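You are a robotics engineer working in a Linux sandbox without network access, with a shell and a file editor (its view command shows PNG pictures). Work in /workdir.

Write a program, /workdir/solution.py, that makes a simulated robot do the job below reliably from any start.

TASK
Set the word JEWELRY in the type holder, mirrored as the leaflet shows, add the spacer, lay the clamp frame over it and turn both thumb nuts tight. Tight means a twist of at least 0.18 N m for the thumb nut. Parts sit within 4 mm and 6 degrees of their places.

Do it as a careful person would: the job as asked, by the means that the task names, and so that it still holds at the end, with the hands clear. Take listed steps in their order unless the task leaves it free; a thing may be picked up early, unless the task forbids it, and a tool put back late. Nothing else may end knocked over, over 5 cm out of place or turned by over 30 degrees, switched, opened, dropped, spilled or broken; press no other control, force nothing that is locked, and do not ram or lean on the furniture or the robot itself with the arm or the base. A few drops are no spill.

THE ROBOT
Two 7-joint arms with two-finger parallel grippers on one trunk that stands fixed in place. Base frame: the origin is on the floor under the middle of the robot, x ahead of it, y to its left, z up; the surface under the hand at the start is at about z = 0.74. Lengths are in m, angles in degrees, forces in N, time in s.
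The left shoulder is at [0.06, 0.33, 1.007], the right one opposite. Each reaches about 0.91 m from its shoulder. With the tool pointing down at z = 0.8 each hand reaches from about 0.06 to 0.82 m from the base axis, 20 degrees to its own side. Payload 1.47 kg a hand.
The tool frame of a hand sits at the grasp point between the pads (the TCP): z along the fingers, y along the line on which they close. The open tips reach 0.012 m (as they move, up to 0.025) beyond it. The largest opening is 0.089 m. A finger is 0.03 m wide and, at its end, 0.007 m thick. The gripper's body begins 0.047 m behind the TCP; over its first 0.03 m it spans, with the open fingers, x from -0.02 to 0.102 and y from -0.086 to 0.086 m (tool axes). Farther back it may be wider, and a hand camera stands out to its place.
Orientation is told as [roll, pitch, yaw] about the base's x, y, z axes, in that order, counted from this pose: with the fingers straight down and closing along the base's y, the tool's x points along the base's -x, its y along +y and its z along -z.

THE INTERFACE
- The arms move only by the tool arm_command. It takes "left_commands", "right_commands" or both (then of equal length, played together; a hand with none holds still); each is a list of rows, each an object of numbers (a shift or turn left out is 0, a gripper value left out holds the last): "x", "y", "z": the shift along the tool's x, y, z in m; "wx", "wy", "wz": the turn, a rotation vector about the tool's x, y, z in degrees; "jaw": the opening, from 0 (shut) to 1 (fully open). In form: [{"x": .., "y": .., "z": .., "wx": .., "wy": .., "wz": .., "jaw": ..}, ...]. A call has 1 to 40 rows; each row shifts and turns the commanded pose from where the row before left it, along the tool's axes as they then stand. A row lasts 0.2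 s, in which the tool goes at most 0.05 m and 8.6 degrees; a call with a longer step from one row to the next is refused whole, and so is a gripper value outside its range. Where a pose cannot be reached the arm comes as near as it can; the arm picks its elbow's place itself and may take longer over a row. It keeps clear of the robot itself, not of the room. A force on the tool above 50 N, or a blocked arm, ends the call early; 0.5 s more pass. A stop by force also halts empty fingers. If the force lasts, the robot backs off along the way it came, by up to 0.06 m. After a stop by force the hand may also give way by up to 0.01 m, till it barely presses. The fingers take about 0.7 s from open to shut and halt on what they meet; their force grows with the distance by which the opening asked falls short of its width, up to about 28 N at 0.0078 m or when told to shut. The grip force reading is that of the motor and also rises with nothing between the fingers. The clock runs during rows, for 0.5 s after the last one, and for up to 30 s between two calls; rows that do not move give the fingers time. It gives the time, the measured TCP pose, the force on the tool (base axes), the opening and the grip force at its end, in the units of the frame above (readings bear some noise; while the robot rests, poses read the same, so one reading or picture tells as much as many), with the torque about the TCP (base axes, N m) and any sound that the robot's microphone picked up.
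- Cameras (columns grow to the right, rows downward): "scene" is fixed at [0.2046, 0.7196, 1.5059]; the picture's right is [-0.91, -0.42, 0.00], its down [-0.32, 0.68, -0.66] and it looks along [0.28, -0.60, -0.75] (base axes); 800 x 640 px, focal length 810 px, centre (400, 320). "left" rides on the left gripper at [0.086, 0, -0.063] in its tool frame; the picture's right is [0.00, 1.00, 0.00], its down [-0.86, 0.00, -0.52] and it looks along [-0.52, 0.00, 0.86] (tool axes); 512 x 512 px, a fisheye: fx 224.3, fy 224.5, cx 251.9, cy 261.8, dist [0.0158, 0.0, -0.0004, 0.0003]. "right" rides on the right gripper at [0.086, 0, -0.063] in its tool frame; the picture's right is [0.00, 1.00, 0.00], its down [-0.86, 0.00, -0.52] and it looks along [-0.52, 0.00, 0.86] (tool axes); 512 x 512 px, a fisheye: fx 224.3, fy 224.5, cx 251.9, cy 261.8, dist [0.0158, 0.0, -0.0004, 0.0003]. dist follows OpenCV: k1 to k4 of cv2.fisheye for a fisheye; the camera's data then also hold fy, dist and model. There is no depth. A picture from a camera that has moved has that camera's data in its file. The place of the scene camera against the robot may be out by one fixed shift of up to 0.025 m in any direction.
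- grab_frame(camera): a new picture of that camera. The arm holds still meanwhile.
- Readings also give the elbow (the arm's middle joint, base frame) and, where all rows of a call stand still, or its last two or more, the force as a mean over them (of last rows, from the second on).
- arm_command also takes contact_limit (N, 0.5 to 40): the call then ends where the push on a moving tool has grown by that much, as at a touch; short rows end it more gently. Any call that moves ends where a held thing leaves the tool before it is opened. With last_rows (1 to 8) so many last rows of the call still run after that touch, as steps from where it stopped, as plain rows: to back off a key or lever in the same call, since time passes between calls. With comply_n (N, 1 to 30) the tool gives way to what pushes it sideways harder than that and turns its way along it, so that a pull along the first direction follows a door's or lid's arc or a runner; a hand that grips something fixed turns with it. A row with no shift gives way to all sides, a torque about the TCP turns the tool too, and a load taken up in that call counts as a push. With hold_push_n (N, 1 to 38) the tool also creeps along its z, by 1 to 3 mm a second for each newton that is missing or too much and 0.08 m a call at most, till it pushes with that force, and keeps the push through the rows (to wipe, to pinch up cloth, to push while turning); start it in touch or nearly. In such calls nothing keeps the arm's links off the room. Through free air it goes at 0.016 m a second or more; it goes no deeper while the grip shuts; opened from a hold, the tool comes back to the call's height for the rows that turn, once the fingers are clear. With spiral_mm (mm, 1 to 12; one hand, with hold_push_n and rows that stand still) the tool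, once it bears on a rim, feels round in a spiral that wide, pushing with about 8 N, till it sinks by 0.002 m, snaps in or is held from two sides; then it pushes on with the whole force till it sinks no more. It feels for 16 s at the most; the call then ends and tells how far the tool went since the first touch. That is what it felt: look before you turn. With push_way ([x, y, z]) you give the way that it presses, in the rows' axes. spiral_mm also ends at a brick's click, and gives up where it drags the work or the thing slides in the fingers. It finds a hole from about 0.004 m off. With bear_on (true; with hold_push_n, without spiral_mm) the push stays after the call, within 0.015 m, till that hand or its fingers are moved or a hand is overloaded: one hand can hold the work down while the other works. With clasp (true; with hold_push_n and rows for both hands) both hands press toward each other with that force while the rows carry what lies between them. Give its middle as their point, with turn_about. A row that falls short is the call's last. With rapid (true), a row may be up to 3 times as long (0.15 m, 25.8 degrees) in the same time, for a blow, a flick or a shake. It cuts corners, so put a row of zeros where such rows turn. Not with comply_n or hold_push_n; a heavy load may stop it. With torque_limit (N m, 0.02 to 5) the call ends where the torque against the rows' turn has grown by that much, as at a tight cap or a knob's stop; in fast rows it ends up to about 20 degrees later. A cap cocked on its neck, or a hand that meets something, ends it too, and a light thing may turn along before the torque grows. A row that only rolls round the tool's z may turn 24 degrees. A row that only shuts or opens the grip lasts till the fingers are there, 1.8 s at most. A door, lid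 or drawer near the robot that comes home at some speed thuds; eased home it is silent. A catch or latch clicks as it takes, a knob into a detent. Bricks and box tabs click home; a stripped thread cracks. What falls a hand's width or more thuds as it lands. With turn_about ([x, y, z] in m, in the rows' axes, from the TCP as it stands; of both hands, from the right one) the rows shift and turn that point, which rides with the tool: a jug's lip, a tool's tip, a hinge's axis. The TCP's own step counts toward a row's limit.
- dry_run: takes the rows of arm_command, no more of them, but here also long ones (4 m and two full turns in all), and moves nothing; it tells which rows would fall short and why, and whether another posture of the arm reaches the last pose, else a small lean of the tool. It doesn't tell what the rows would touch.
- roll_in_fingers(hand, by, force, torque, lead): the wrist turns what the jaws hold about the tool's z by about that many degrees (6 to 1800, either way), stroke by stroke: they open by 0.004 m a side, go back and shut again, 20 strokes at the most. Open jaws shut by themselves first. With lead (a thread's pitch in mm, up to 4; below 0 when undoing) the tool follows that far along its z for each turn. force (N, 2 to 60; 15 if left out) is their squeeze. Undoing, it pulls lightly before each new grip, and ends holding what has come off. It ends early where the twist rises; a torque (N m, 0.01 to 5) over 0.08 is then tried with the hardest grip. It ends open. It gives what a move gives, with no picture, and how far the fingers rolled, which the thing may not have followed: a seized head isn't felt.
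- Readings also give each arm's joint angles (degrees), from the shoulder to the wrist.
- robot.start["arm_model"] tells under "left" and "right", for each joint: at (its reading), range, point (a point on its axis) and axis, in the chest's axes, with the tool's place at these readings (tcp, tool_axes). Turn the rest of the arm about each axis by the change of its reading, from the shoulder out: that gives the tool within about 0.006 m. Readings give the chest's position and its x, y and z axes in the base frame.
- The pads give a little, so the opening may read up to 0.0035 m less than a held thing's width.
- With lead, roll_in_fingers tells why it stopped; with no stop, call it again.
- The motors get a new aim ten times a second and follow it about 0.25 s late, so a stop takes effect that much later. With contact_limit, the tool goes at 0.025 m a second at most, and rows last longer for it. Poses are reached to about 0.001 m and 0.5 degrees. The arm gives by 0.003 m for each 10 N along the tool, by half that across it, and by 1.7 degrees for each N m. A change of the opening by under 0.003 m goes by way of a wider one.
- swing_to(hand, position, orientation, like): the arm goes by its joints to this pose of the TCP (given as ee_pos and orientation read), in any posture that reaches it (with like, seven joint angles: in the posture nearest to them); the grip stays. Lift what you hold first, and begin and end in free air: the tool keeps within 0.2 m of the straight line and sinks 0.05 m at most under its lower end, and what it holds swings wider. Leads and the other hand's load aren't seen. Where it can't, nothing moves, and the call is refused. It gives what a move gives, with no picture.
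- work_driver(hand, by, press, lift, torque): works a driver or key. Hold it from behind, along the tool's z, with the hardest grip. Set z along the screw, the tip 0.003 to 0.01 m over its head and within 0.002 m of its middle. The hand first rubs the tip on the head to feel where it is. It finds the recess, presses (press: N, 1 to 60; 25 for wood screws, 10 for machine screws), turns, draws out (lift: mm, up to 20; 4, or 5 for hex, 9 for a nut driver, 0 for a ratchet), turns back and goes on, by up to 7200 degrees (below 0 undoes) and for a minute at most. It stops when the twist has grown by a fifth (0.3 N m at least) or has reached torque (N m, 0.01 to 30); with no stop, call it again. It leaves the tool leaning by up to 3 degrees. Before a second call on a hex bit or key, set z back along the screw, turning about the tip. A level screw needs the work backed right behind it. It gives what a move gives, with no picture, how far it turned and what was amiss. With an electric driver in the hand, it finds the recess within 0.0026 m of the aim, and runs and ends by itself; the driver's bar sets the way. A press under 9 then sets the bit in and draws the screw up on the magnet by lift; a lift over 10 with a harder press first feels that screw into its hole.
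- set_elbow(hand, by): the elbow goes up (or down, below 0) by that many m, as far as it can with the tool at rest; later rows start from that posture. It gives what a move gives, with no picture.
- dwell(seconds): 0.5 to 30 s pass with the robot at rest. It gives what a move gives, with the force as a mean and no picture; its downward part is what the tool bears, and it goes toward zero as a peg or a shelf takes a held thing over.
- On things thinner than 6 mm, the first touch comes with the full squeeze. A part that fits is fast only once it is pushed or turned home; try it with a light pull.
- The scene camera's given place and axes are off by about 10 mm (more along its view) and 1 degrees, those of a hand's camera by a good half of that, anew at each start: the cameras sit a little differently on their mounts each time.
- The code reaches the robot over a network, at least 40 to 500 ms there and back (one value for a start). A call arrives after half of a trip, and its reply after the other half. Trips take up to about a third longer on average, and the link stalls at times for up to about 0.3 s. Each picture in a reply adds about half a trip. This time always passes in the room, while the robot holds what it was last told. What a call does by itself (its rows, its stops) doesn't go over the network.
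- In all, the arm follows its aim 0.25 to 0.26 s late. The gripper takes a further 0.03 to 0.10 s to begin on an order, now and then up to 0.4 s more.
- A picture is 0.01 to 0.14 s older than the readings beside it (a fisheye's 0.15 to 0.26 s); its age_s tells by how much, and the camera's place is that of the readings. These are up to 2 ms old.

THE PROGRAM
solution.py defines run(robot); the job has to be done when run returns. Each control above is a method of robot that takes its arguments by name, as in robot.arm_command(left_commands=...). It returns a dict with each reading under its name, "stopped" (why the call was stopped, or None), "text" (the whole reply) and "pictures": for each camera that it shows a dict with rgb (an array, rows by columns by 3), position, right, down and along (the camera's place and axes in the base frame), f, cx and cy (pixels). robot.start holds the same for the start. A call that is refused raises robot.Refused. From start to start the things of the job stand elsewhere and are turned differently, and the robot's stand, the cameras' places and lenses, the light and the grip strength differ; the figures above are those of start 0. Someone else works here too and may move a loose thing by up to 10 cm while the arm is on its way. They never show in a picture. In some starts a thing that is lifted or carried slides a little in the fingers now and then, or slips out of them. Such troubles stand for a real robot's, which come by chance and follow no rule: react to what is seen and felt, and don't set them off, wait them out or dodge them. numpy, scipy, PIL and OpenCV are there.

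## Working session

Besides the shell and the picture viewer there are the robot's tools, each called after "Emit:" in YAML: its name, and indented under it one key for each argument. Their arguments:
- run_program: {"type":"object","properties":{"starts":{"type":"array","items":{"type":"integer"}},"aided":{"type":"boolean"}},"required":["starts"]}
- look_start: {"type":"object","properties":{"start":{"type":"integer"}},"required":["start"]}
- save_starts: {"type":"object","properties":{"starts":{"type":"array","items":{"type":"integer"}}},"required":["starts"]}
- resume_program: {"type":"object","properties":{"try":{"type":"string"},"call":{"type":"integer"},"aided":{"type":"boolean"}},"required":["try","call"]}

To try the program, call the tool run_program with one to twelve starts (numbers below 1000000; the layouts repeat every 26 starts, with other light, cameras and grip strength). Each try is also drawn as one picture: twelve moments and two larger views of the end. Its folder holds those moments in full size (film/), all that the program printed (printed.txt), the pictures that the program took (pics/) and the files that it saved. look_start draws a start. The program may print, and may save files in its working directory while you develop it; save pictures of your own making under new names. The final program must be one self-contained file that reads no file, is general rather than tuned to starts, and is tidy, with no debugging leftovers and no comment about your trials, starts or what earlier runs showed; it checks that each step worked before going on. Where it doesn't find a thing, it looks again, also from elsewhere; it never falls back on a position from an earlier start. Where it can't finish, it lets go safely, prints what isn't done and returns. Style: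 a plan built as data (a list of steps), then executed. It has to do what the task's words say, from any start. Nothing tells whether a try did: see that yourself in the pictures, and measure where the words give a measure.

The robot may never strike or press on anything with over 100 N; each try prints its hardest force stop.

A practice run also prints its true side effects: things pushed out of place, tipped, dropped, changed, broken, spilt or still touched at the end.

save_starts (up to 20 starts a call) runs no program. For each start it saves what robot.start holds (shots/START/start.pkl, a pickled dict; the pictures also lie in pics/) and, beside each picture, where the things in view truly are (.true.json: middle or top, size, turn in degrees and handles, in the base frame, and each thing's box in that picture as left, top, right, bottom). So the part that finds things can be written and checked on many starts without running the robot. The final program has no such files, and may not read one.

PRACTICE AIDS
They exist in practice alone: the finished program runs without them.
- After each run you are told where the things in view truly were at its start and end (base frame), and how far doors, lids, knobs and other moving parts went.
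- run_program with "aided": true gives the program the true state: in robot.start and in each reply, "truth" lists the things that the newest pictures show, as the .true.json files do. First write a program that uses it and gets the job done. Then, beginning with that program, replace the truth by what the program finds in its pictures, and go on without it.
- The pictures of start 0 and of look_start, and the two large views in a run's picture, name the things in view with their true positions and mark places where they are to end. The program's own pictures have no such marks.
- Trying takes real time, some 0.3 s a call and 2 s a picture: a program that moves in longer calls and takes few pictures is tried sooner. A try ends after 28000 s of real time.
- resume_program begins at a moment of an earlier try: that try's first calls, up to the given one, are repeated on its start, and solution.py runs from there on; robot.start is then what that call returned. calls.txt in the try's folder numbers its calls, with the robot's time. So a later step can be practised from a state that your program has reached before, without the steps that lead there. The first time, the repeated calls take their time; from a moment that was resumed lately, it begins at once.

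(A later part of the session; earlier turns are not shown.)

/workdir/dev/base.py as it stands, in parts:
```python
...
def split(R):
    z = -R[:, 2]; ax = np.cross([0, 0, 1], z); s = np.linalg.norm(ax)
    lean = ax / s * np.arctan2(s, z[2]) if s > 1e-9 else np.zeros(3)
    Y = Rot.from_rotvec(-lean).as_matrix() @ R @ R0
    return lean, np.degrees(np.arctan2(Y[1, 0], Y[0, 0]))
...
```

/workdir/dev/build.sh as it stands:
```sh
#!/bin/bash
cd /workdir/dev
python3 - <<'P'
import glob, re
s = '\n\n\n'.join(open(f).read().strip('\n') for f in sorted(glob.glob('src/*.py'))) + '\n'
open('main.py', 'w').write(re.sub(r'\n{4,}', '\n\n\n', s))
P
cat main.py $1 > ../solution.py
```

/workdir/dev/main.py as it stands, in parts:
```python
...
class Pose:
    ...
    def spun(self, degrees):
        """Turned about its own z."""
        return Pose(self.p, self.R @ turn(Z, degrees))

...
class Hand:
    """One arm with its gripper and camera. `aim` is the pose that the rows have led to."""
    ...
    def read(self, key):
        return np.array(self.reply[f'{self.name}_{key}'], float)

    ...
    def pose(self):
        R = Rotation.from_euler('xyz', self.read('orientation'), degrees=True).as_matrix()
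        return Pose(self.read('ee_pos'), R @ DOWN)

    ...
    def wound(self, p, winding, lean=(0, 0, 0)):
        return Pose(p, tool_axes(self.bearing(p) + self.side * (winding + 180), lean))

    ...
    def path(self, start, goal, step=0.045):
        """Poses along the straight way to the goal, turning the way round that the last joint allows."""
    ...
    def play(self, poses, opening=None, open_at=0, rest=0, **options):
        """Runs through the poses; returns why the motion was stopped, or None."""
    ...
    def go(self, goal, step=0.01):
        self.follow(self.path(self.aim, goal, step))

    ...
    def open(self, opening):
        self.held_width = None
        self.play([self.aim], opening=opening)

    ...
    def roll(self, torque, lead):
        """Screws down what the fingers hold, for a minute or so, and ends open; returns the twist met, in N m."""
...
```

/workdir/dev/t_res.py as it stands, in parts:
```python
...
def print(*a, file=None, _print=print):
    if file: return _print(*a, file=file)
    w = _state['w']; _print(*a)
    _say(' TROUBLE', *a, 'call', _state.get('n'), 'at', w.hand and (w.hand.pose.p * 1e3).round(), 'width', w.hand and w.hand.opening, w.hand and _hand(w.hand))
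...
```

Emit:
run_program:
  starts: [51,52,53,54,55,56,57,58,59,60,61,62]

```text
start 51: the program ran to its end; ended at 914 s after 399 calls; force stops 0; side effects: none; picture: runs/027_start51/film.png
truly, at the start (base frame, m): letter j type middle [0.447, 0.25, 0.752], turned 13.0 degrees; letter e type middle [0.796, 0.214, 0.752], turned -158.0 degrees; letter w type middle [0.677, 0.024, 0.753], turned -10.0 degrees; letter e type middle [0.696, 0.342, 0.752], turned -177.0 degrees; letter l type middle [0.538, 0.203, 0.76], turned 118.0 degrees; letter r type middle [0.457, -0.011, 0.752], turned 2.0 degrees; letter y type middle [0.647, 0.326, 0.752], turned -129.0 degrees; spacer middle [0.697, -0.058, 0.75], turned -90.0 degrees; clamp frame middle [0.599, -0.297, 0.756], turned 7.0 degrees; thumb nut middle [0.612, -0.204, 0.747], turned 116.0 degrees; thumb nut middle [0.403, -0.101, 0.747], turned 37.0 degrees; type holder middle [0.584, 0.0, 0.759], turned -90.0 degrees; letter f type middle [0.526, 0.162, 0.76], turned -87.0 degrees; frame rest middle [0.599, -0.297, 0.746], turned -83.0 degrees; type board middle [0.585, 0.213, 0.744], turned -89.0 degrees; letter p type middle [0.645, 0.214, 0.76], turned -88.0 degrees
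truly, at the end (base frame, m): letter j type middle [0.584, -0.058, 0.766], turned -90.0 degrees; letter e type middle [0.584, -0.007, 0.766], turned -90.0 degrees; letter w type middle [0.584, -0.026, 0.766], turned -90.0 degrees; letter e type middle [0.584, -0.045, 0.766], turned -90.0 degrees; letter l type middle [0.584, 0.007, 0.766], turned -90.0 degrees; letter r type middle [0.584, 0.023, 0.766], turned -90.0 degrees; letter y type middle [0.584, 0.04, 0.766], turned -90.0 degrees; spacer middle [0.584, 0.055, 0.764], turned -90.0 degrees; clamp frame middle [0.585, 0.001, 0.766], turned 90.0 degrees; thumb nut middle [0.584, 0.099, 0.777], turned 139.0 degrees; thumb nut middle [0.584, -0.099, 0.777], turned 44.0 degrees; ring box middle [0.564, -0.43, 0.757], turned -104.0 degrees; ring pad middle [0.554, -0.515, 0.749], turned -95.0 degrees; ring box middle [0.559, -0.6, 0.757], turned -84.0 degrees; frame rest middle [0.599, -0.297, 0.746], turned -83.0 degrees; earring box middle [0.681, -0.425, 0.765], turned 97.0 degrees

start 52: the program ran to its end; ended at 1201 s after 565 calls; force stops 0; side effects: none; picture: runs/027_start52/film.png
truly, at the start (base frame, m): letter j type middle [0.715, 0.272, 0.752], turned -86.0 degrees; letter e type middle [0.44, 0.207, 0.752], turned -118.0 degrees; letter w type middle [0.36, 0.416, 0.753], turned -141.0 degrees; letter e type middle [0.661, 0.434, 0.753], turned 93.0 degrees; letter l type middle [0.369, 0.334, 0.752], turned 8.0 degrees; letter r type middle [0.691, 0.222, 0.752], turned 71.0 degrees; letter y type middle [0.719, 0.151, 0.752], turned -161.0 degrees; spacer middle [0.448, 0.147, 0.75], turned 161.0 degrees; clamp frame middle [0.613, -0.147, 0.756], turned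 13.0 degrees; thumb nut middle [0.639, 0.114, 0.747], turned -150.0 degrees; thumb nut middle [0.402, -0.039, 0.747], turned -87.0 degrees; type holder middle [0.534, 0.1, 0.759], turned -90.0 degrees; letter f type middle [0.504, 0.28, 0.76], turned -88.0 degrees; frame rest middle [0.613, -0.147, 0.746], turned -77.0 degrees; type board middle [0.564, 0.33, 0.744], turned -90.0 degrees; letter p type middle [0.624, 0.33, 0.76], turned -89.0 degrees
truly, at the end (base frame, m): letter j type middle [0.534, 0.042, 0.766], turned -90.0 degrees; letter e type middle [0.534, 0.056, 0.766], turned -90.0 degrees; letter w type middle [0.534, 0.075, 0.766], turned -90.0 degrees; letter e type middle [0.534, 0.094, 0.766], turned -90.0 degrees; letter l type middle [0.534, 0.108, 0.766], turned -90.0 degrees; letter r type middle [0.534, 0.123, 0.766], turned -90.0 degrees; letter y type middle [0.534, 0.14, 0.766], turned -90.0 degrees; spacer middle [0.533, 0.156, 0.764], turned 90.0 degrees; clamp frame middle [0.534, 0.101, 0.766], turned 90.0 degrees; thumb nut middle [0.533, 0.199, 0.777], turned -162.0 degrees; ring box middle [0.509, -0.5, 0.757], turned -84.0 degrees; ring pad middle [0.504, -0.415, 0.749], turned -95.0 degrees; ring box middle [0.514, -0.33, 0.757], turned -104.0 degrees; letter f type middle [0.504, 0.28, 0.76], turned -88.0 degrees; type board middle [0.564, 0.33, 0.744], turned -90.0 degrees; earring box middle [0.624, -0.495, 0.754], turned -95.0 degrees
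Trying again: the part has slipped out of the fingers.
Trying again: the part has slipped out of the fingers.
Trying again: the part has slipped out of the fingers.
Trying again: the part has slipped out of the fingers.

start 53: the program ran to its end; ended at 1065 s after 407 calls; force stops 0; side effects: none; picture: runs/027_start53/film.png
truly, at the start (base frame, m): letter j type middle [0.429, 0.16, 0.752], turned -43.0 degrees; letter e type middle [0.609, -0.146, 0.752], turned -114.0 degrees; letter w type middle [0.778, 0.155, 0.753], turned 40.0 degrees; letter e type middle [0.505, 0.186, 0.76], turned -150.0 degrees; letter l type middle [0.633, -0.1, 0.752], turned 148.0 degrees; letter r type middle [0.631, 0.028, 0.752], turned 27.0 degrees; letter y type middle [0.391, 0.234, 0.752], turned -101.0 degrees; spacer middle [0.7, -0.379, 0.75], turned -137.0 degrees; clamp frame middle [0.625, -0.275, 0.756], turned 3.0 degrees; thumb nut middle [0.672, -0.201, 0.747], turned -70.0 degrees; thumb nut middle [0.382, -0.162, 0.747], turned -163.0 degrees; letter f type middle [0.525, 0.151, 0.76], turned -87.0 degrees; type board middle [0.585, 0.201, 0.744], turned -89.0 degrees; letter p type middle [0.645, 0.202, 0.76], turned -88.0 degrees; type holder middle [0.534, -0.05, 0.759], turned -90.0 degrees; frame rest middle [0.625, -0.275, 0.746], turned -87.0 degrees
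truly, at the end (base frame, m): letter j type middle [0.533, -0.108, 0.766], turned -90.0 degrees; letter e type middle [0.534, -0.095, 0.766], turned -90.0 degrees; letter w type middle [0.534, -0.076, 0.766], turned -90.0 degrees; letter e type middle [0.534, -0.057, 0.766], turned -90.0 degrees; letter l type middle [0.534, -0.042, 0.766], turned -90.0 degrees; letter r type middle [0.535, -0.027, 0.766], turned -90.0 degrees; letter y type middle [0.534, -0.01, 0.766], turned -91.0 degrees; spacer middle [0.534, 0.006, 0.764], turned -91.0 degrees; clamp frame middle [0.534, -0.05, 0.766], turned 89.0 degrees; thumb nut middle [0.534, -0.149, 0.777], turned -73.0 degrees; thumb nut middle [0.534, 0.049, 0.777], turned -22.0 degrees; ring box middle [0.514, -0.48, 0.757], turned -104.0 degrees; ring pad middle [0.504, -0.565, 0.749], turned -95.0 degrees; earring box middle [0.631, -0.475, 0.765], turned 97.0 degrees; ring box middle [0.509, -0.65, 0.757], turned -84.0 degrees; earring pad middle [0.619, -0.56, 0.748], turned -86.0 degrees

start 54: the program ran to its end; ended at 896 s after 382 calls; force stops 0; side effects: none; picture: runs/027_start54/film.png
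truly, at the start (base frame, m): letter j type middle [0.684, 0.261, 0.752], turned -63.0 degrees; letter e type middle [0.537, 0.171, 0.76], turned -8.0 degrees; letter w type middle [0.68, 0.015, 0.753], turned -26.0 degrees; letter e type middle [0.404, -0.039, 0.752], turned -145.0 degrees; letter l type middle [0.628, 0.016, 0.752], turned -22.0 degrees; letter r type middle [0.747, 0.232, 0.752], turned -9.0 degrees; letter y type middle [0.471, 0.053, 0.752], turned -15.0 degrees; spacer middle [0.535, -0.255, 0.75], turned -92.0 degrees; clamp frame middle [0.461, -0.348, 0.756], turned 8.0 degrees; thumb nut middle [0.395, -0.095, 0.747], turned -133.0 degrees; thumb nut middle [0.644, -0.083, 0.747], turned 164.0 degrees; letter f type middle [0.485, 0.143, 0.76], turned -88.0 degrees; type holder middle [0.534, -0.05, 0.759], turned -90.0 degrees; frame rest middle [0.461, -0.348, 0.746], turned -82.0 degrees; type board middle [0.544, 0.193, 0.744], turned -90.0 degrees; letter p type middle [0.604, 0.193, 0.76], turned -89.0 degrees
truly, at the end (base frame, m): letter j type middle [0.534, -0.108, 0.766], turned -90.0 degrees; letter e type middle [0.534, -0.057, 0.766], turned -90.0 degrees; letter w type middle [0.534, -0.076, 0.766], turned -90.0 degrees; letter e type middle [0.534, -0.095, 0.766], turned -90.0 degrees; letter l type middle [0.534, -0.043, 0.766], turned -90.0 degrees; letter r type middle [0.534, -0.027, 0.766], turned -90.0 degrees; letter y type middle [0.534, -0.01, 0.766], turned -90.0 degrees; clamp frame middle [0.534, -0.05, 0.766], turned 90.0 degrees; thumb nut middle [0.534, 0.049, 0.777], turned 21.0 degrees; thumb nut middle [0.534, -0.149, 0.777], turned 161.0 degrees; ring box middle [0.514, -0.48, 0.757], turned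 -104.0 degrees; frame rest middle [0.461, -0.348, 0.746], turned -82.0 degrees; ring pad middle [0.504, -0.565, 0.749], turned -95.0 degrees; earring box middle [0.631, -0.475, 0.765], turned 97.0 degrees; ring box middle [0.509, -0.65, 0.757], turned -84.0 degrees; earring pad middle [0.619, -0.56, 0.748], turned -86.0 degrees

start 55: the program ran to its end; ended at 950 s after 423 calls; force stops 0; side effects: none; picture: runs/027_start55/film.png
truly, at the start (base frame, m): letter j type middle [0.617, 0.257, 0.76], turned -73.0 degrees; letter e type middle [0.611, 0.15, 0.752], turned 93.0 degrees; letter w type middle [0.741, 0.379, 0.753], turned -90.0 degrees; letter e type middle [0.715, 0.258, 0.752], turned 179.0 degrees; letter l type middle [0.401, 0.241, 0.752], turned 91.0 degrees; letter r type middle [0.48, 0.194, 0.752], turned -89.0 degrees; letter y type middle [0.584, 0.403, 0.756], turned -29.0 degrees; spacer middle [0.613, 0.018, 0.75], turned 73.0 degrees; clamp frame middle [0.594, -0.256, 0.756], turned -26.0 degrees; thumb nut middle [0.43, 0.042, 0.747], turned 77.0 degrees; thumb nut middle [0.683, -0.089, 0.747], turned -32.0 degrees; type holder middle [0.534, 0.05, 0.759], turned -90.0 degrees; letter f type middle [0.507, 0.26, 0.76], turned -88.0 degrees; type board middle [0.566, 0.31, 0.744], turned -90.0 degrees; frame rest middle [0.594, -0.256, 0.746], turned -116.0 degrees; letter p type middle [0.626, 0.311, 0.76], turned -89.0 degrees
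truly, at the end (base frame, m): letter j type middle [0.534, -0.008, 0.766], turned -90.0 degrees; letter e type middle [0.534, 0.005, 0.766], turned -90.0 degrees; letter w type middle [0.534, 0.024, 0.766], turned -90.0 degrees; letter e type middle [0.534, 0.043, 0.766], turned -90.0 degrees; letter l type middle [0.534, 0.057, 0.766], turned -90.0 degrees; letter r type middle [0.534, 0.073, 0.766], turned -90.0 degrees; letter y type middle [0.534, 0.09, 0.766], turned -90.0 degrees; spacer middle [0.534, 0.105, 0.764], turned 90.0 degrees; clamp frame middle [0.535, 0.051, 0.766], turned 90.0 degrees; thumb nut middle [0.534, 0.149, 0.777], turned -115.0 degrees; ring pad middle [0.504, -0.465, 0.749], turned -95.0 degrees; ring box middle [0.514, -0.38, 0.757], turned -104.0 degrees; ring box middle [0.509, -0.55, 0.757], turned -84.0 degrees; earring pad middle [0.619, -0.46, 0.748], turned -86.0 degrees; earring box middle [0.631, -0.375, 0.765], turned 97.0 degrees; letter f type middle [0.507, 0.26, 0.76], turned -88.0 degrees
Trying again: the part has slipped out of the fingers.

start 56: the program ran to its end; ended at 1045 s after 497 calls; force stops 0; side effects: none; picture: runs/027_start56/film.png
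truly, at the start (base frame, m): letter j type middle [0.458, 0.261, 0.752], turned 12.0 degrees; letter e type middle [0.657, 0.231, 0.76], turned -23.0 degrees; letter w type middle [0.438, 0.145, 0.752], turned 158.0 degrees; letter e type middle [0.68, -0.011, 0.752], turned 15.0 degrees; letter l type middle [0.484, -0.1, 0.752], turned -61.0 degrees; letter r type middle [0.765, 0.3, 0.752], turned 106.0 degrees; letter y type middle [0.568, 0.319, 0.76], turned -166.0 degrees; spacer middle [0.665, -0.101, 0.75], turned 99.0 degrees; clamp frame middle [0.513, -0.237, 0.756], turned 6.0 degrees; thumb nut middle [0.745, -0.039, 0.747], turned -28.0 degrees; thumb nut middle [0.498, 0.067, 0.747], turned -111.0 degrees; frame rest middle [0.513, -0.237, 0.746], turned -84.0 degrees; type holder middle [0.584, 0.05, 0.759], turned -90.0 degrees; letter f type middle [0.574, 0.221, 0.76], turned -87.0 degrees; type board middle [0.633, 0.272, 0.744], turned -89.0 degrees; ring box middle [0.564, -0.38, 0.757], turned -104.0 degrees
truly, at the end (base frame, m): letter j type middle [0.584, -0.008, 0.766], turned -90.0 degrees; letter e type middle [0.584, 0.005, 0.766], turned -90.0 degrees; letter w type middle [0.584, 0.024, 0.766], turned -90.0 degrees; letter e type middle [0.584, 0.043, 0.766], turned -90.0 degrees; letter l type middle [0.584, 0.057, 0.766], turned -90.0 degrees; letter r type middle [0.584, 0.072, 0.766], turned -90.0 degrees; letter y type middle [0.584, 0.089, 0.766], turned -90.0 degrees; spacer middle [0.584, 0.105, 0.764], turned -90.0 degrees; clamp frame middle [0.584, 0.05, 0.766], turned 90.0 degrees; thumb nut middle [0.583, 0.149, 0.777], turned 62.0 degrees; thumb nut middle [0.584, -0.049, 0.777], turned -113.0 degrees; ring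 pad middle [0.554, -0.465, 0.749], turned -95.0 degrees; ring box middle [0.564, -0.38, 0.757], turned -104.0 degrees; ring box middle [0.559, -0.55, 0.757], turned -84.0 degrees; frame rest middle [0.513, -0.237, 0.746], turned -84.0 degrees; earring pad middle [0.669, -0.46, 0.748], turned -86.0 degrees
Trying again: the part has slipped out of the fingers.
Trying again: the part has slipped out of the fingers.
Trying again: the spacer is no longer where it was.

start 57: the program ran to its end; ended at 1021 s after 423 calls; force stops 0; side effects: none; picture: runs/027_start57/film.png
truly, at the start (base frame, m): letter j type middle [0.533, 0.214, 0.76], turned 81.0 degrees; letter e type middle [0.55, 0.281, 0.76], turned 100.0 degrees; letter w type middle [0.449, 0.111, 0.752], turned -69.0 degrees; letter e type middle [0.68, 0.054, 0.752], turned 144.0 degrees; letter l type middle [0.495, -0.046, 0.752], turned 143.0 degrees; letter r type middle [0.365, 0.195, 0.752], turned -94.0 degrees; letter y type middle [0.627, 0.363, 0.752], turned 128.0 degrees; spacer middle [0.403, 0.013, 0.75], turned 10.0 degrees; clamp frame middle [0.572, -0.21, 0.756], turned -25.0 degrees; thumb nut middle [0.458, -0.342, 0.747], turned -71.0 degrees; thumb nut middle [0.694, -0.049, 0.747], turned -164.0 degrees; letter f type middle [0.531, 0.178, 0.76], turned -92.0 degrees; frame rest middle [0.572, -0.21, 0.746], turned -115.0 degrees; type board middle [0.594, 0.224, 0.744], turned -94.0 degrees; type holder middle [0.584, 0.0, 0.759], turned -90.0 degrees; letter p type middle [0.654, 0.22, 0.76], turned -93.0 degrees
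truly, at the end (base frame, m): letter j type middle [0.584, -0.058, 0.766], turned -90.0 degrees; letter e type middle [0.584, -0.007, 0.766], turned -90.0 degrees; letter w type middle [0.584, -0.026, 0.766], turned -90.0 degrees; letter e type middle [0.584, -0.045, 0.766], turned -90.0 degrees; letter l type middle [0.584, 0.007, 0.766], turned -90.0 degrees; letter r type middle [0.585, 0.022, 0.766], turned -90.0 degrees; letter y type middle [0.584, 0.039, 0.766], turned -90.0 degrees; spacer middle [0.584, 0.055, 0.764], turned 90.0 degrees; thumb nut middle [0.584, 0.099, 0.777], turned -168.0 degrees; ring box middle [0.564, -0.43, 0.757], turned -104.0 degrees; ring pad middle [0.554, -0.515, 0.749], turned -95.0 degrees; ring box middle [0.559, -0.6, 0.757], turned -84.0 degrees; earring box middle [0.681, -0.425, 0.765], turned 97.0 degrees; earring pad middle [0.669, -0.51, 0.748], turned -86.0 degrees; earring box middle [0.674, -0.595, 0.754], turned -95.0 degrees; letter f type middle [0.531, 0.178, 0.76], turned -92.0 degrees
Trying again: the part has slipped out of the fingers.

start 58: the program ran to its end; ended at 1627 s after 676 calls; force stops 0; side effects: none; picture: runs/027_start58/film.png
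truly, at the start (base frame, m): letter j type middle [0.631, 0.265, 0.76], turned -114.0 degrees; letter e type middle [0.711, 0.107, 0.752], turned -104.0 degrees; letter w type middle [0.491, 0.303, 0.752], turned -114.0 degrees; letter e type middle [0.649, -0.105, 0.752], turned 15.0 degrees; letter l type middle [0.592, 0.376, 0.747], turned 44.0 degrees; letter r type middle [0.574, 0.403, 0.752], turned -7.0 degrees; letter y type middle [0.565, 0.021, 0.752], turned 98.0 degrees; spacer middle [0.769, -0.08, 0.75], turned 82.0 degrees; clamp frame middle [0.623, -0.243, 0.756], turned 30.0 degrees; thumb nut middle [0.471, 0.087, 0.747], turned 156.0 degrees; thumb nut middle [0.72, -0.085, 0.747], turned 69.0 degrees; letter f type middle [0.604, 0.23, 0.76], turned -88.0 degrees; type holder middle [0.634, 0.05, 0.759], turned -90.0 degrees; type board middle [0.664, 0.28, 0.744], turned -90.0 degrees; frame rest middle [0.623, -0.243, 0.746], turned -60.0 degrees
truly, at the end (base frame, m): letter j type middle [0.633, -0.008, 0.766], turned -90.0 degrees; letter e type middle [0.633, 0.043, 0.766], turned -90.0 degrees; letter w type middle [0.634, 0.024, 0.766], turned -90.0 degrees; letter e type middle [0.633, 0.005, 0.766], turned -90.0 degrees; letter l type middle [0.634, 0.058, 0.766], turned -90.0 degrees; letter r type middle [0.633, 0.073, 0.766], turned -90.0 degrees; letter y type middle [0.633, 0.09, 0.766], turned -90.0 degrees; spacer middle [0.633, 0.106, 0.764], turned 90.0 degrees; clamp frame middle [0.634, 0.051, 0.766], turned 90.0 degrees; thumb nut middle [0.633, 0.149, 0.777], turned -69.0 degrees; thumb nut middle [0.633, -0.049, 0.777], turned -69.0 degrees; ring pad middle [0.604, -0.465, 0.749], turned -95.0 degrees; ring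 box middle [0.614, -0.38, 0.757], turned -104.0 degrees; ring box middle [0.609, -0.55, 0.757], turned -84.0 degrees; letter f type middle [0.604, 0.23, 0.76], turned -88.0 degrees; earring pad middle [0.719, -0.46, 0.748], turned -86.0 degrees
Trying again: the letter E is no longer where it was.
Trying again: the part has slipped out of the fingers.
Trying again: the part has slipped out of the fingers.
Trying again: the part has slipped out of the fingers.

start 59: the program ran to its end; ended at 1142 s after 462 calls; force stops 0; side effects: none; picture: runs/027_start59/film.png
truly, at the start (base frame, m): letter j type middle [0.613, 0.036, 0.752], turned -159.0 degrees; letter e type middle [0.439, 0.017, 0.752], turned -43.0 degrees; letter w type middle [0.678, 0.279, 0.753], turned -157.0 degrees; letter e type middle [0.523, 0.417, 0.747], turned -112.0 degrees; letter l type middle [0.614, 0.147, 0.752], turned -160.0 degrees; letter r type middle [0.682, 0.094, 0.752], turned -125.0 degrees; letter y type middle [0.633, 0.098, 0.752], turned 101.0 degrees; spacer middle [0.702, 0.176, 0.75], turned 143.0 degrees; clamp frame middle [0.603, -0.221, 0.756], turned 5.0 degrees; thumb nut middle [0.646, -0.071, 0.747], turned 30.0 degrees; thumb nut middle [0.708, -0.075, 0.747], turned -7.0 degrees; letter f type middle [0.489, 0.272, 0.76], turned -90.0 degrees; type board middle [0.551, 0.32, 0.744], turned -92.0 degrees; letter p type middle [0.611, 0.319, 0.76], turned -91.0 degrees; type holder middle [0.534, 0.05, 0.759], turned -90.0 degrees; frame rest middle [0.603, -0.221, 0.746], turned -85.0 degrees
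truly, at the end (base frame, m): letter j type middle [0.534, -0.008, 0.766], turned -90.0 degrees; letter e type middle [0.534, 0.006, 0.766], turned -90.0 degrees; letter w type middle [0.534, 0.025, 0.766], turned -90.0 degrees; letter e type middle [0.534, 0.044, 0.766], turned -90.0 degrees; letter l type middle [0.534, 0.058, 0.766], turned -90.0 degrees; letter r type middle [0.534, 0.073, 0.766], turned -90.0 degrees; letter y type middle [0.534, 0.09, 0.766], turned -90.0 degrees; spacer middle [0.534, 0.106, 0.764], turned -90.0 degrees; ring pad middle [0.504, -0.465, 0.749], turned -95.0 degrees; ring box middle [0.514, -0.38, 0.757], turned -104.0 degrees; ring box middle [0.509, -0.55, 0.757], turned -84.0 degrees; letter f type middle [0.489, 0.272, 0.76], turned -90.0 degrees; type board middle [0.551, 0.32, 0.744], turned -92.0 degrees; earring pad middle [0.619, -0.46, 0.748], turned -86.0 degrees; earring box middle [0.631, -0.375, 0.765], turned 97.0 degrees; earring box middle [0.624, -0.545, 0.754], turned -95.0 degrees
Trying again: the thumb nut is no longer where it was.

start 60: the program ran to its end; ended at 1024 s after 439 calls; force stops 0; side effects: none; picture: runs/027_start60/film.png
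truly, at the start (base frame, m): letter j type middle [0.361, 0.189, 0.752], turned -139.0 degrees; letter e type middle [0.638, 0.224, 0.76], turned 44.0 degrees; letter w type middle [0.721, -0.001, 0.753], turned -70.0 degrees; letter e type middle [0.663, 0.005, 0.752], turned 165.0 degrees; letter l type middle [0.647, 0.081, 0.752], turned -177.0 degrees; letter r type middle [0.426, 0.172, 0.752], turned 41.0 degrees; letter y type middle [0.562, 0.362, 0.752], turned 119.0 degrees; spacer middle [0.487, 0.0, 0.75], turned -47.0 degrees; clamp frame middle [0.652, -0.289, 0.756], turned -8.0 degrees; thumb nut middle [0.405, -0.178, 0.747], turned 165.0 degrees; thumb nut middle [0.676, -0.104, 0.747], turned 43.0 degrees; letter f type middle [0.605, 0.175, 0.76], turned -86.0 degrees; type holder middle [0.584, 0.0, 0.759], turned -90.0 degrees; type board middle [0.663, 0.227, 0.744], turned -88.0 degrees; letter p type middle [0.723, 0.229, 0.76], turned -87.0 degrees; frame rest middle [0.652, -0.289, 0.746], turned -98.0 degrees
truly, at the end (base frame, m): letter j type middle [0.584, -0.058, 0.766], turned -90.0 degrees; letter e type middle [0.584, -0.045, 0.766], turned -90.0 degrees; letter w type middle [0.585, -0.026, 0.766], turned -90.0 degrees; letter e type middle [0.585, -0.007, 0.766], turned -90.0 degrees; letter l type middle [0.585, 0.007, 0.766], turned -90.0 degrees; letter r type middle [0.585, 0.022, 0.766], turned -90.0 degrees; letter y type middle [0.585, 0.039, 0.766], turned -90.0 degrees; spacer middle [0.584, 0.056, 0.764], turned -90.0 degrees; clamp frame middle [0.585, 0.0, 0.766], turned 89.0 degrees; thumb nut middle [0.584, 0.099, 0.777], turned 176.0 degrees; thumb nut middle [0.584, -0.099, 0.777], turned -109.0 degrees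; ring box middle [0.564, -0.43, 0.757], turned -104.0 degrees; ring pad middle [0.554, -0.515, 0.749], turned -95.0 degrees; ring box middle [0.559, -0.6, 0.757], turned -84.0 degrees; earring box middle [0.681, -0.425, 0.765], turned 97.0 degrees; earring pad middle [0.669, -0.51, 0.748], turned -86.0 degrees
Trying again: the letter W is no longer where it was.

start 61: the program ran to its end; ended at 906 s after 397 calls; force stops 0; side effects: none; picture: runs/027_start61/film.png
truly, at the start (base frame, m): letter j type middle [0.433, 0.314, 0.752], turned 112.0 degrees; letter e type middle [0.365, -0.031, 0.752], turned 113.0 degrees; letter w type middle [0.546, -0.205, 0.753], turned 29.0 degrees; letter e type middle [0.318, 0.198, 0.753], turned 108.0 degrees; letter l type middle [0.618, 0.07, 0.752], turned -92.0 degrees; letter r type middle [0.433, 0.098, 0.752], turned 49.0 degrees; letter y type middle [0.453, 0.05, 0.752], turned -68.0 degrees; spacer middle [0.608, -0.136, 0.75], turned 81.0 degrees; clamp frame middle [0.666, -0.314, 0.756], turned -23.0 degrees; thumb nut middle [0.617, -0.091, 0.747], turned -128.0 degrees; thumb nut middle [0.665, -0.121, 0.747], turned -178.0 degrees; letter f type middle [0.504, 0.13, 0.76], turned -88.0 degrees; ring box middle [0.514, -0.48, 0.757], turned -104.0 degrees; type holder middle [0.534, -0.05, 0.759], turned -90.0 degrees; type board middle [0.564, 0.18, 0.744], turned -90.0 degrees; frame rest middle [0.666, -0.314, 0.746], turned -113.0 degrees
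truly, at the end (base frame, m): letter j type middle [0.534, -0.108, 0.766], turned -90.0 degrees; letter e type middle [0.534, -0.057, 0.766], turned -90.0 degrees; letter w type middle [0.535, -0.076, 0.766], turned -90.0 degrees; letter e type middle [0.534, -0.095, 0.766], turned -90.0 degrees; letter l type middle [0.535, -0.043, 0.766], turned -90.0 degrees; letter r type middle [0.534, -0.027, 0.766], turned -90.0 degrees; letter y type middle [0.535, -0.01, 0.766], turned -90.0 degrees; spacer middle [0.534, 0.006, 0.764], turned 90.0 degrees; clamp frame middle [0.535, -0.049, 0.766], turned 89.0 degrees; thumb nut middle [0.535, 0.049, 0.777], turned -7.0 degrees; thumb nut middle [0.534, -0.149, 0.777], turned 179.0 degrees; ring box middle [0.514, -0.48, 0.757], turned -104.0 degrees; ring pad middle [0.504, -0.565, 0.749], turned -95.0 degrees; earring box middle [0.631, -0.475, 0.765], turned 97.0 degrees; ring box middle [0.509, -0.65, 0.757], turned -84.0 degrees; earring pad middle [0.619, -0.56, 0.748], turned -86.0 degrees

start 62: the program ran to its end; ended at 1076 s after 503 calls; force stops 0; side effects: none; picture: runs/027_start62/film.png
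truly, at the start (base frame, m): letter j type middle [0.771, 0.206, 0.752], turned -55.0 degrees; letter e type middle [0.633, -0.099, 0.752], turned -81.0 degrees; letter w type middle [0.599, 0.034, 0.753], turned 85.0 degrees; letter e type middle [0.491, 0.299, 0.752], turned 47.0 degrees; letter l type middle [0.417, -0.161, 0.752], turned -90.0 degrees; letter r type middle [0.628, 0.125, 0.76], turned -164.0 degrees; letter y type middle [0.421, 0.006, 0.752], turned -81.0 degrees; spacer middle [0.662, -0.139, 0.75], turned 7.0 degrees; clamp frame middle [0.547, -0.236, 0.756], turned 1.0 degrees; thumb nut middle [0.671, -0.402, 0.747], turned -122.0 degrees; thumb nut middle [0.661, 0.064, 0.747], turned 162.0 degrees; frame rest middle [0.547, -0.236, 0.746], turned -89.0 degrees; type holder middle [0.534, -0.05, 0.759], turned -90.0 degrees; letter f type middle [0.504, 0.13, 0.76], turned -88.0 degrees; type board middle [0.564, 0.18, 0.744], turned -90.0 degrees; ring box middle [0.514, -0.48, 0.757], turned -104.0 degrees
truly, at the end (base frame, m): letter j type middle [0.534, -0.108, 0.766], turned -90.0 degrees; letter e type middle [0.534, -0.095, 0.766], turned -90.0 degrees; letter w type middle [0.534, -0.076, 0.766], turned -90.0 degrees; letter e type middle [0.535, -0.057, 0.766], turned -90.0 degrees; letter l type middle [0.534, -0.042, 0.766], turned -90.0 degrees; letter r type middle [0.534, -0.027, 0.766], turned -90.0 degrees; letter y type middle [0.534, -0.01, 0.766], turned -90.0 degrees; spacer middle [0.534, 0.006, 0.764], turned -90.0 degrees; clamp frame middle [0.535, -0.05, 0.766], turned 90.0 degrees; thumb nut middle [0.534, -0.149, 0.777], turned 159.0 degrees; ring box middle [0.514, -0.48, 0.757], turned -104.0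 degrees; ring pad middle [0.504, -0.565, 0.749], turned -95.0 degrees; earring box middle [0.631, -0.475, 0.765], turned 97.0 degrees; ring box middle [0.509, -0.65, 0.757], turned -84.0 degrees; earring pad middle [0.619, -0.56, 0.748], turned -86.0 degrees; frame rest middle [0.547, -0.236, 0.746], turned -89.0 degrees
Trying again: the part has slipped out of the fingers.
Trying again: the part has slipped out of the fingers.
```

```bash
cd /workdir/dev
cat > nuts.py <<'E'
import sys, glob, cv2, numpy as np
ims=[]
for d in sorted(glob.glob(f'/workdir/runs/{sys.argv[1]}_start*')):
    ps=[p for p in sorted(glob.glob(d+'/pics/*.png'), key=lambda p:int(p.split('/')[-1].split('_')[0])) if not p.split('/')[-1].startswith('000')]
    n=0; rolled=False; ks=[]; rolls=[]; c=0
    for l in open(d+'/calls.txt'):
        if 'roll_in' in l: rolled=True; c+=1
        if 'grab_frame' in l:
            if rolled: ks.append(n); rolls.append(c); c=0
            rolled=False; n+=1
    print(d[-7:],'rolls',rolls,end='; ')
    for k in ks[-2:]:
        im=cv2.imread(ps[k])[60:380,160:345].copy()
        cv2.putText(im,d.split('_')[-1],(3,14),0,0.45,(0,255,255),1); ims.append(im)
while len(ims)%8: ims.append(ims[0]*0)
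cv2.imwrite('/tmp/a.png',np.vstack([np.hstack(ims[i:i+8]) for i in range(0,len(ims),8)]))
E
python3 nuts.py 027
```

```text
start51 rolls [3, 4]; start52 rolls [3, 3]; start53 rolls [4, 3]; start54 rolls [3, 3]; start55 rolls [3, 3]; start56 rolls [3, 3]; start57 rolls [3, 3]; start58 rolls [4, 6]; start59 rolls [3, 3]; start60 rolls [3, 3]; start61 rolls [3, 3]; start62 rolls [3, 3]; 
```

View /tmp/a.png

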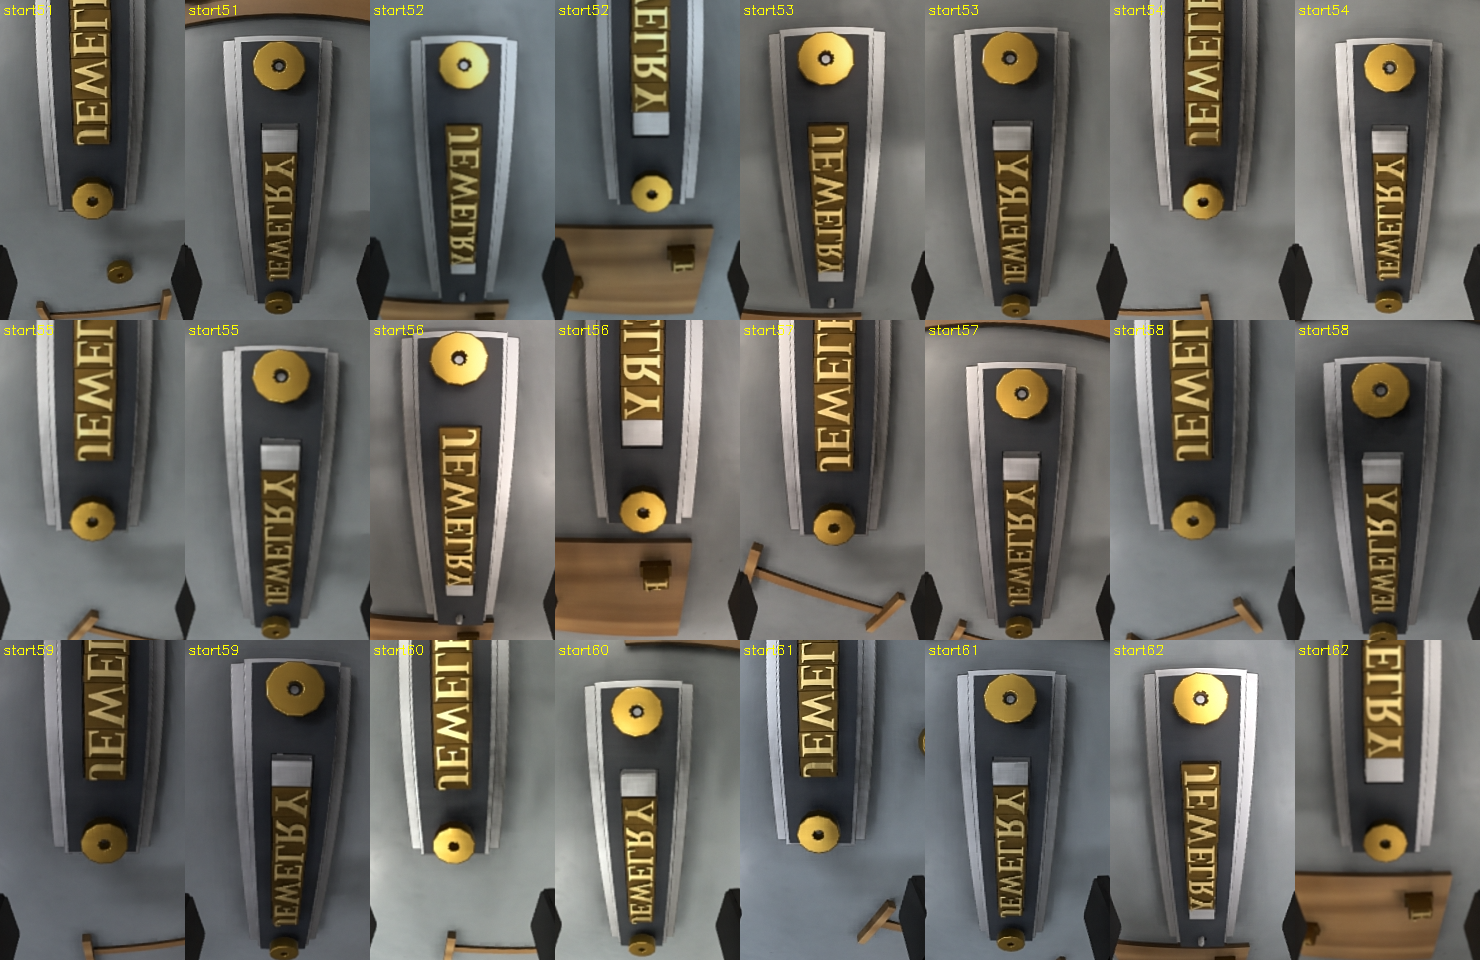

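```bash
cd /workdir/runs; grep -h "roll_in_fingers" */log.txt | grep -v "None" | sed 's/^ *[0-9.]* *roll_in_fingers //; s/ \[.*//' | sort | uniq -c | sort -rn | cut -c1-230 | head -20; grep -n "roll_in" 027_start58/calls.txt | tr '\n' ';'; for d in */; do [ -f $d/log.txt ] && t=$(grep ' rolled ' $d/log.txt | awk '$3>0{printf "%s ", $3}') && [ "$t" != "0.26 0.26 " ] && [ -n "$t" ] && echo "$d $t"; done
```

```text
     59 the twist at the wrist rose to the torque asked for
      5 the jaws are shut, and hold nothing
      3 it turns too hard, or the strokes slip, at about 0.22 N m
      2 the grip shut on nothing
      2 it turns too hard, or the strokes slip, at about 0.24 N m
      2 it turns too hard, or the strokes slip, at about 0.20 N m
      1 it turns too hard, or the strokes slip, at about 0.25 N m
      1 it turns too hard, or the strokes slip, at about 0.21 N m
632:632 1012.1 s roll_in_fingers;633:633 1071.3 s roll_in_fingers;634:634 1132.0 s roll_in_fingers;635:635 1182.0 s roll_in_fingers;663:663 1280.9 s roll_in_fingers;664:664 1340.1 s roll_in_fingers;665:665 1415.5 s roll_in_fingers;666:666 1481.7 s roll_in_fingers;667:667 1544.4 s roll_in_fingers;668:668 1615.7 s roll_in_fingers;009_start0/ False False True False False True 
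009_start5/ False False True False False True 
010_start6/ 0.26 0.22 0.26 
013_start2/ 0.26 0.25 0.26 
013_start7/ 0.26 0.24 0.26 
019_start19/ 0.26 0.22 0.26 
020_start24/ 0.26 
026_start42/ 0.26 0.22 0.26 
026_start45/ 0.26 0.2 0.26 
026_start47/ 0.26 0.2 0.26 
```

```bash
cd /workdir; ls runs/027_start58/pics | sort -n | tail -2; sed -n 655,676p runs/027_start58/calls.txt | tr '\n' ';'; H=$(ls runs/027_start58/pics | sort -n | tail -1 | sed 's/.*_//; s/\..*//'); cat > solution.py <<E
def run(robot):
    def show(r):
        print(r['time'], r.get('stopped'), r['${H}_ee_pos'], r['${H}_width'], r['${H}_contact_force'], r['${H}_wrist_torque'], r['${H}_joint angles'],
              [l[:260] for l in r.get('text', '').split('\n') if not l.startswith(('left', 'right', 'chest', 'time'))])
    show(robot.start)
    for k in range(8):
        r = robot.roll_in_fingers(hand='$H', by=1800, torque=0.26, lead=1.0)
        show(r)
        if 'torque asked' in (r['stopped'] or ''):
            break
E
```

```text
730_left.json
730_left.png
655 1207.7 s arm_command;656 1207.8 s dry_run;657 1213.1 s arm_command;658 1213.2 s grab_frame;659 1214.8 s arm_command;660 1216.0 s arm_command;661 1217.9 s arm_command;662 1219.0 s arm_command;663 1280.9 s roll_in_fingers;664 1340.1 s roll_in_fingers;665 1415.5 s roll_in_fingers;666 1481.7 s roll_in_fingers;667 1544.4 s roll_in_fingers;668 1615.7 s roll_in_fingers;669 1616.5 s arm_command;670 1617.8 s arm_command;671 1617.9 s dry_run;672 1619.8 s arm_command;673 1619.9 s grab_frame;674 1620.1 s dry_run;675 1626.0 s arm_command;676 1627.2 s swing_to;
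```

Emit:
resume_program:
  try: "027_start58"
  call: 662

```text
start 58: the program ran to its end; ended at 1616 s after 6 calls; force stops 0; side effects: none; picture: runs/028_start58/film.png
truly, at the start (base frame, m): letter j type middle [0.631, 0.265, 0.76], turned -114.0 degrees; letter e type middle [0.711, 0.107, 0.752], turned -104.0 degrees; letter w type middle [0.491, 0.303, 0.752], turned -114.0 degrees; letter e type middle [0.649, -0.105, 0.752], turned 15.0 degrees; letter l type middle [0.592, 0.376, 0.747], turned 44.0 degrees; letter r type middle [0.574, 0.403, 0.752], turned -7.0 degrees; letter y type middle [0.565, 0.021, 0.752], turned 98.0 degrees; spacer middle [0.769, -0.08, 0.75], turned 82.0 degrees; clamp frame middle [0.623, -0.243, 0.756], turned 30.0 degrees; thumb nut middle [0.471, 0.087, 0.747], turned 156.0 degrees; thumb nut middle [0.72, -0.085, 0.747], turned 69.0 degrees; letter f type middle [0.604, 0.23, 0.76], turned -88.0 degrees; type holder middle [0.634, 0.05, 0.759], turned -90.0 degrees; type board middle [0.664, 0.28, 0.744], turned -90.0 degrees; frame rest middle [0.623, -0.243, 0.746], turned -60.0 degrees
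truly, at the end (base frame, m): letter j type middle [0.633, -0.008, 0.766], turned -90.0 degrees; letter e type middle [0.633, 0.043, 0.766], turned -90.0 degrees; letter w type middle [0.634, 0.024, 0.766], turned -90.0 degrees; letter e type middle [0.633, 0.005, 0.766], turned -90.0 degrees; letter l type middle [0.634, 0.058, 0.766], turned -90.0 degrees; letter r type middle [0.633, 0.073, 0.766], turned -90.0 degrees; letter y type middle [0.633, 0.09, 0.766], turned -90.0 degrees; clamp frame middle [0.634, 0.051, 0.766], turned 90.0 degrees; thumb nut middle [0.633, 0.149, 0.777], turned -69.0 degrees; thumb nut middle [0.633, -0.049, 0.777], turned -69.0 degrees; letter f type middle [0.604, 0.23, 0.76], turned -88.0 degrees; type holder middle [0.633, 0.05, 0.759], turned -90.0 degrees; type board middle [0.664, 0.28, 0.744], turned -90.0 degrees; letter p type middle [0.724, 0.28, 0.76], turned -89.0 degrees; ring pad middle [0.604, -0.465, 0.749], turned -95.0 degrees; ring box middle [0.614, -0.38, 0.757], turned -104.0 degrees
1219.0 stopped in row 3 (left hand): the force on the tool changed by as much as was asked; the commanded pose now lies on the row's line, as far along as the tool got [0.6351, 0.149, 0.8044] 0.026 [1.8, -1.7, 0.4] [-0.06, -0.02, 0.04] [22.1, 36.2, -5.6, 94.0, 4.4, 49.9, 15.0] ["stopped in row 3 (left hand): the force on the tool changed by as much as was asked; the commanded pose now lies on the row's line, as far along as the tool got"]
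1280.9 None [0.6335, 0.1485, 0.8023] 0.0406 [-0.2, -0.7, -0.5] [0.04, 0.01, 0.05] [-11.6, 43.0, 37.0, 92.5, -30.6, 55.4, -164.2] ['fingers rolled: 1100.0', 'strokes: 7']
1340.1 None [0.634, 0.1485, 0.8] 0.0406 [0.4, 0.4, 0.5] [0.0, -0.02, 0.0] [-12.8, 42.9, 38.0, 94.0, -32.2, 53.5, -163.6] ['fingers rolled: 900.0', 'strokes: 6']
1415.5 None [0.6335, 0.1487, 0.8001] 0.0394 [0.8, -0.7, -0.2] [0.0, 0.02, 0.03] [5.6, 37.0, 14.6, 94.7, -12.3, 49.6, -45.6] ['fingers rolled: 830.0', 'strokes: 8']
1481.7 None [0.6337, 0.1487, 0.801] 0.04 [-0.1, -0.4, 0.0] [0.0, -0.04, -0.01] [-12.9, 43.2, 38.3, 93.5, -32.0, 54.2, -162.6] ['fingers rolled: 850.0', 'strokes: 8']
1544.4 None [0.6347, 0.1489, 0.8015] 0.0403 [0.1, 0.1, -0.5] [-0.06, 0.0, 0.01] [-12.7, 43.4, 38.3, 92.9, -32.1, 54.8, -162.6] ['fingers rolled: 720.0', 'strokes: 7']
1615.7 the twist at the wrist rose to the torque asked for [0.6325, 0.1486, 0.8016] 0.0399 [-0.1, 0.2, 1.3] [0.03, -0.02, 0.02] [29.4, 36.7, -14.2, 94.9, 11.0, 49.5, 94.0] ['fingers rolled: 462.0', 'strokes: 8', 'stopped: the twist at the wrist rose to the torque asked for']
```

```bash
cd /workdir/dev; ./build.sh; cmp main.py ../solution.py && echo clean
```

```text
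clean
```

```bash
cd /workdir
cat > solution.py <<E
def run(robot):
    def show(r):
        print(r['time'], r.get('stopped'), r['left_ee_pos'], r['left_joint angles'][2::4], r.get('fingers rolled'), r.get('strokes'))
    for k in range(8):
        r = robot.roll_in_fingers(hand='left', by=1800, torque=0.26, lead=1.0, force=30)
        show(r)
        if 'torque asked' in (r['stopped'] or ''):
            break
E
```

```text
(no output)
```

Emit:
resume_program:
  try: "027_start58"
  call: 662

```text
start 58: the program ran to its end; ended at 1762 s after 8 calls; force stops 0; side effects: none; picture: runs/029_start58/film.png
truly, at the start (base frame, m): letter j type middle [0.631, 0.265, 0.76], turned -114.0 degrees; letter e type middle [0.711, 0.107, 0.752], turned -104.0 degrees; letter w type middle [0.491, 0.303, 0.752], turned -114.0 degrees; letter e type middle [0.649, -0.105, 0.752], turned 15.0 degrees; letter l type middle [0.592, 0.376, 0.747], turned 44.0 degrees; letter r type middle [0.574, 0.403, 0.752], turned -7.0 degrees; letter y type middle [0.565, 0.021, 0.752], turned 98.0 degrees; spacer middle [0.769, -0.08, 0.75], turned 82.0 degrees; clamp frame middle [0.623, -0.243, 0.756], turned 30.0 degrees; thumb nut middle [0.471, 0.087, 0.747], turned 156.0 degrees; thumb nut middle [0.72, -0.085, 0.747], turned 69.0 degrees; letter f type middle [0.604, 0.23, 0.76], turned -88.0 degrees; type holder middle [0.634, 0.05, 0.759], turned -90.0 degrees; type board middle [0.664, 0.28, 0.744], turned -90.0 degrees; frame rest middle [0.623, -0.243, 0.746], turned -60.0 degrees
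truly, at the end (base frame, m): letter j type middle [0.633, -0.007, 0.766], turned -90.0 degrees; letter e type middle [0.633, 0.044, 0.766], turned -90.0 degrees; letter w type middle [0.634, 0.025, 0.766], turned -90.0 degrees; letter e type middle [0.633, 0.006, 0.766], turned -90.0 degrees; letter l type middle [0.633, 0.058, 0.766], turned -90.0 degrees; letter r type middle [0.633, 0.073, 0.766], turned -90.0 degrees; letter y type middle [0.633, 0.09, 0.766], turned -90.0 degrees; spacer middle [0.633, 0.106, 0.764], turned 90.0 degrees; clamp frame middle [0.634, 0.051, 0.766], turned 90.0 degrees; thumb nut middle [0.633, 0.149, 0.777], turned -71.0 degrees; thumb nut middle [0.633, -0.049, 0.777], turned -69.0 degrees; letter f type middle [0.604, 0.23, 0.76], turned -88.0 degrees; type holder middle [0.633, 0.05, 0.759], turned -90.0 degrees; type board middle [0.664, 0.28, 0.744], turned -90.0 degrees; letter p type middle [0.724, 0.28, 0.76], turned -89.0 degrees; ring pad middle [0.604, -0.465, 0.749], turned -95.0 degrees
1282.4 None [0.6339, 0.1485, 0.8017] [37.1, -164.1] 1100.0 7
1343.1 None [0.6339, 0.149, 0.8] [38.5, -164.2] 900.0 6
1419.3 None [0.6335, 0.149, 0.7994] [-3.2, 40.7] 734.0 8
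1483.0 None [0.6326, 0.1494, 0.7998] [39.9, -168.0] 950.0 7
1556.5 None [0.6333, 0.1502, 0.7991] [-6.9, 58.5] 530.0 8
1627.3 None [0.6324, 0.1497, 0.7994] [39.9, -167.1] 1150.0 7
1694.2 None [0.6321, 0.15, 0.8001] [39.8, -166.8] 900.0 6
1761.7 None [0.6313, 0.1501, 0.8007] [7.2, -7.4] 604.0 7
```

```bash
cd /workdir/dev; ./build.sh; cmp main.py ../solution.py && echo clean
```

```text
clean
```

```bash
cd /workdir/dev
cat > t_wr.py <<'E'


def run(robot):
    h = Hand(robot, 'left')
    def say(tag): print(tag, (h.pose.p*1e3).round(1), 'w%.1f' % (h.opening*1e3), h.read('contact_force'), h.read('wrist_torque'), h.read('joint angles')[2::4], (h.reply['stopped'] or '')[:130])
    def wrench(limit):
        h.go(h.wound(h.aim.p, 45 * h.side)); opening = h.opening
        h.open(0); say(' shut')
        h.play(h.path(h.aim, h.aim.spun(75)), torque_limit=limit, rest=2); say(' turned')
        h.open(opening); h.aim = h.pose
    for k in range(3):
        print('roll', h.roll(0.26, 1.0)); say(' rolled')
        wrench(0.26)
    wrench(0.26); wrench(0.26); wrench(0.6); wrench(0.6)
E
./build.sh t_wr.py
```

```text
(no output)
```

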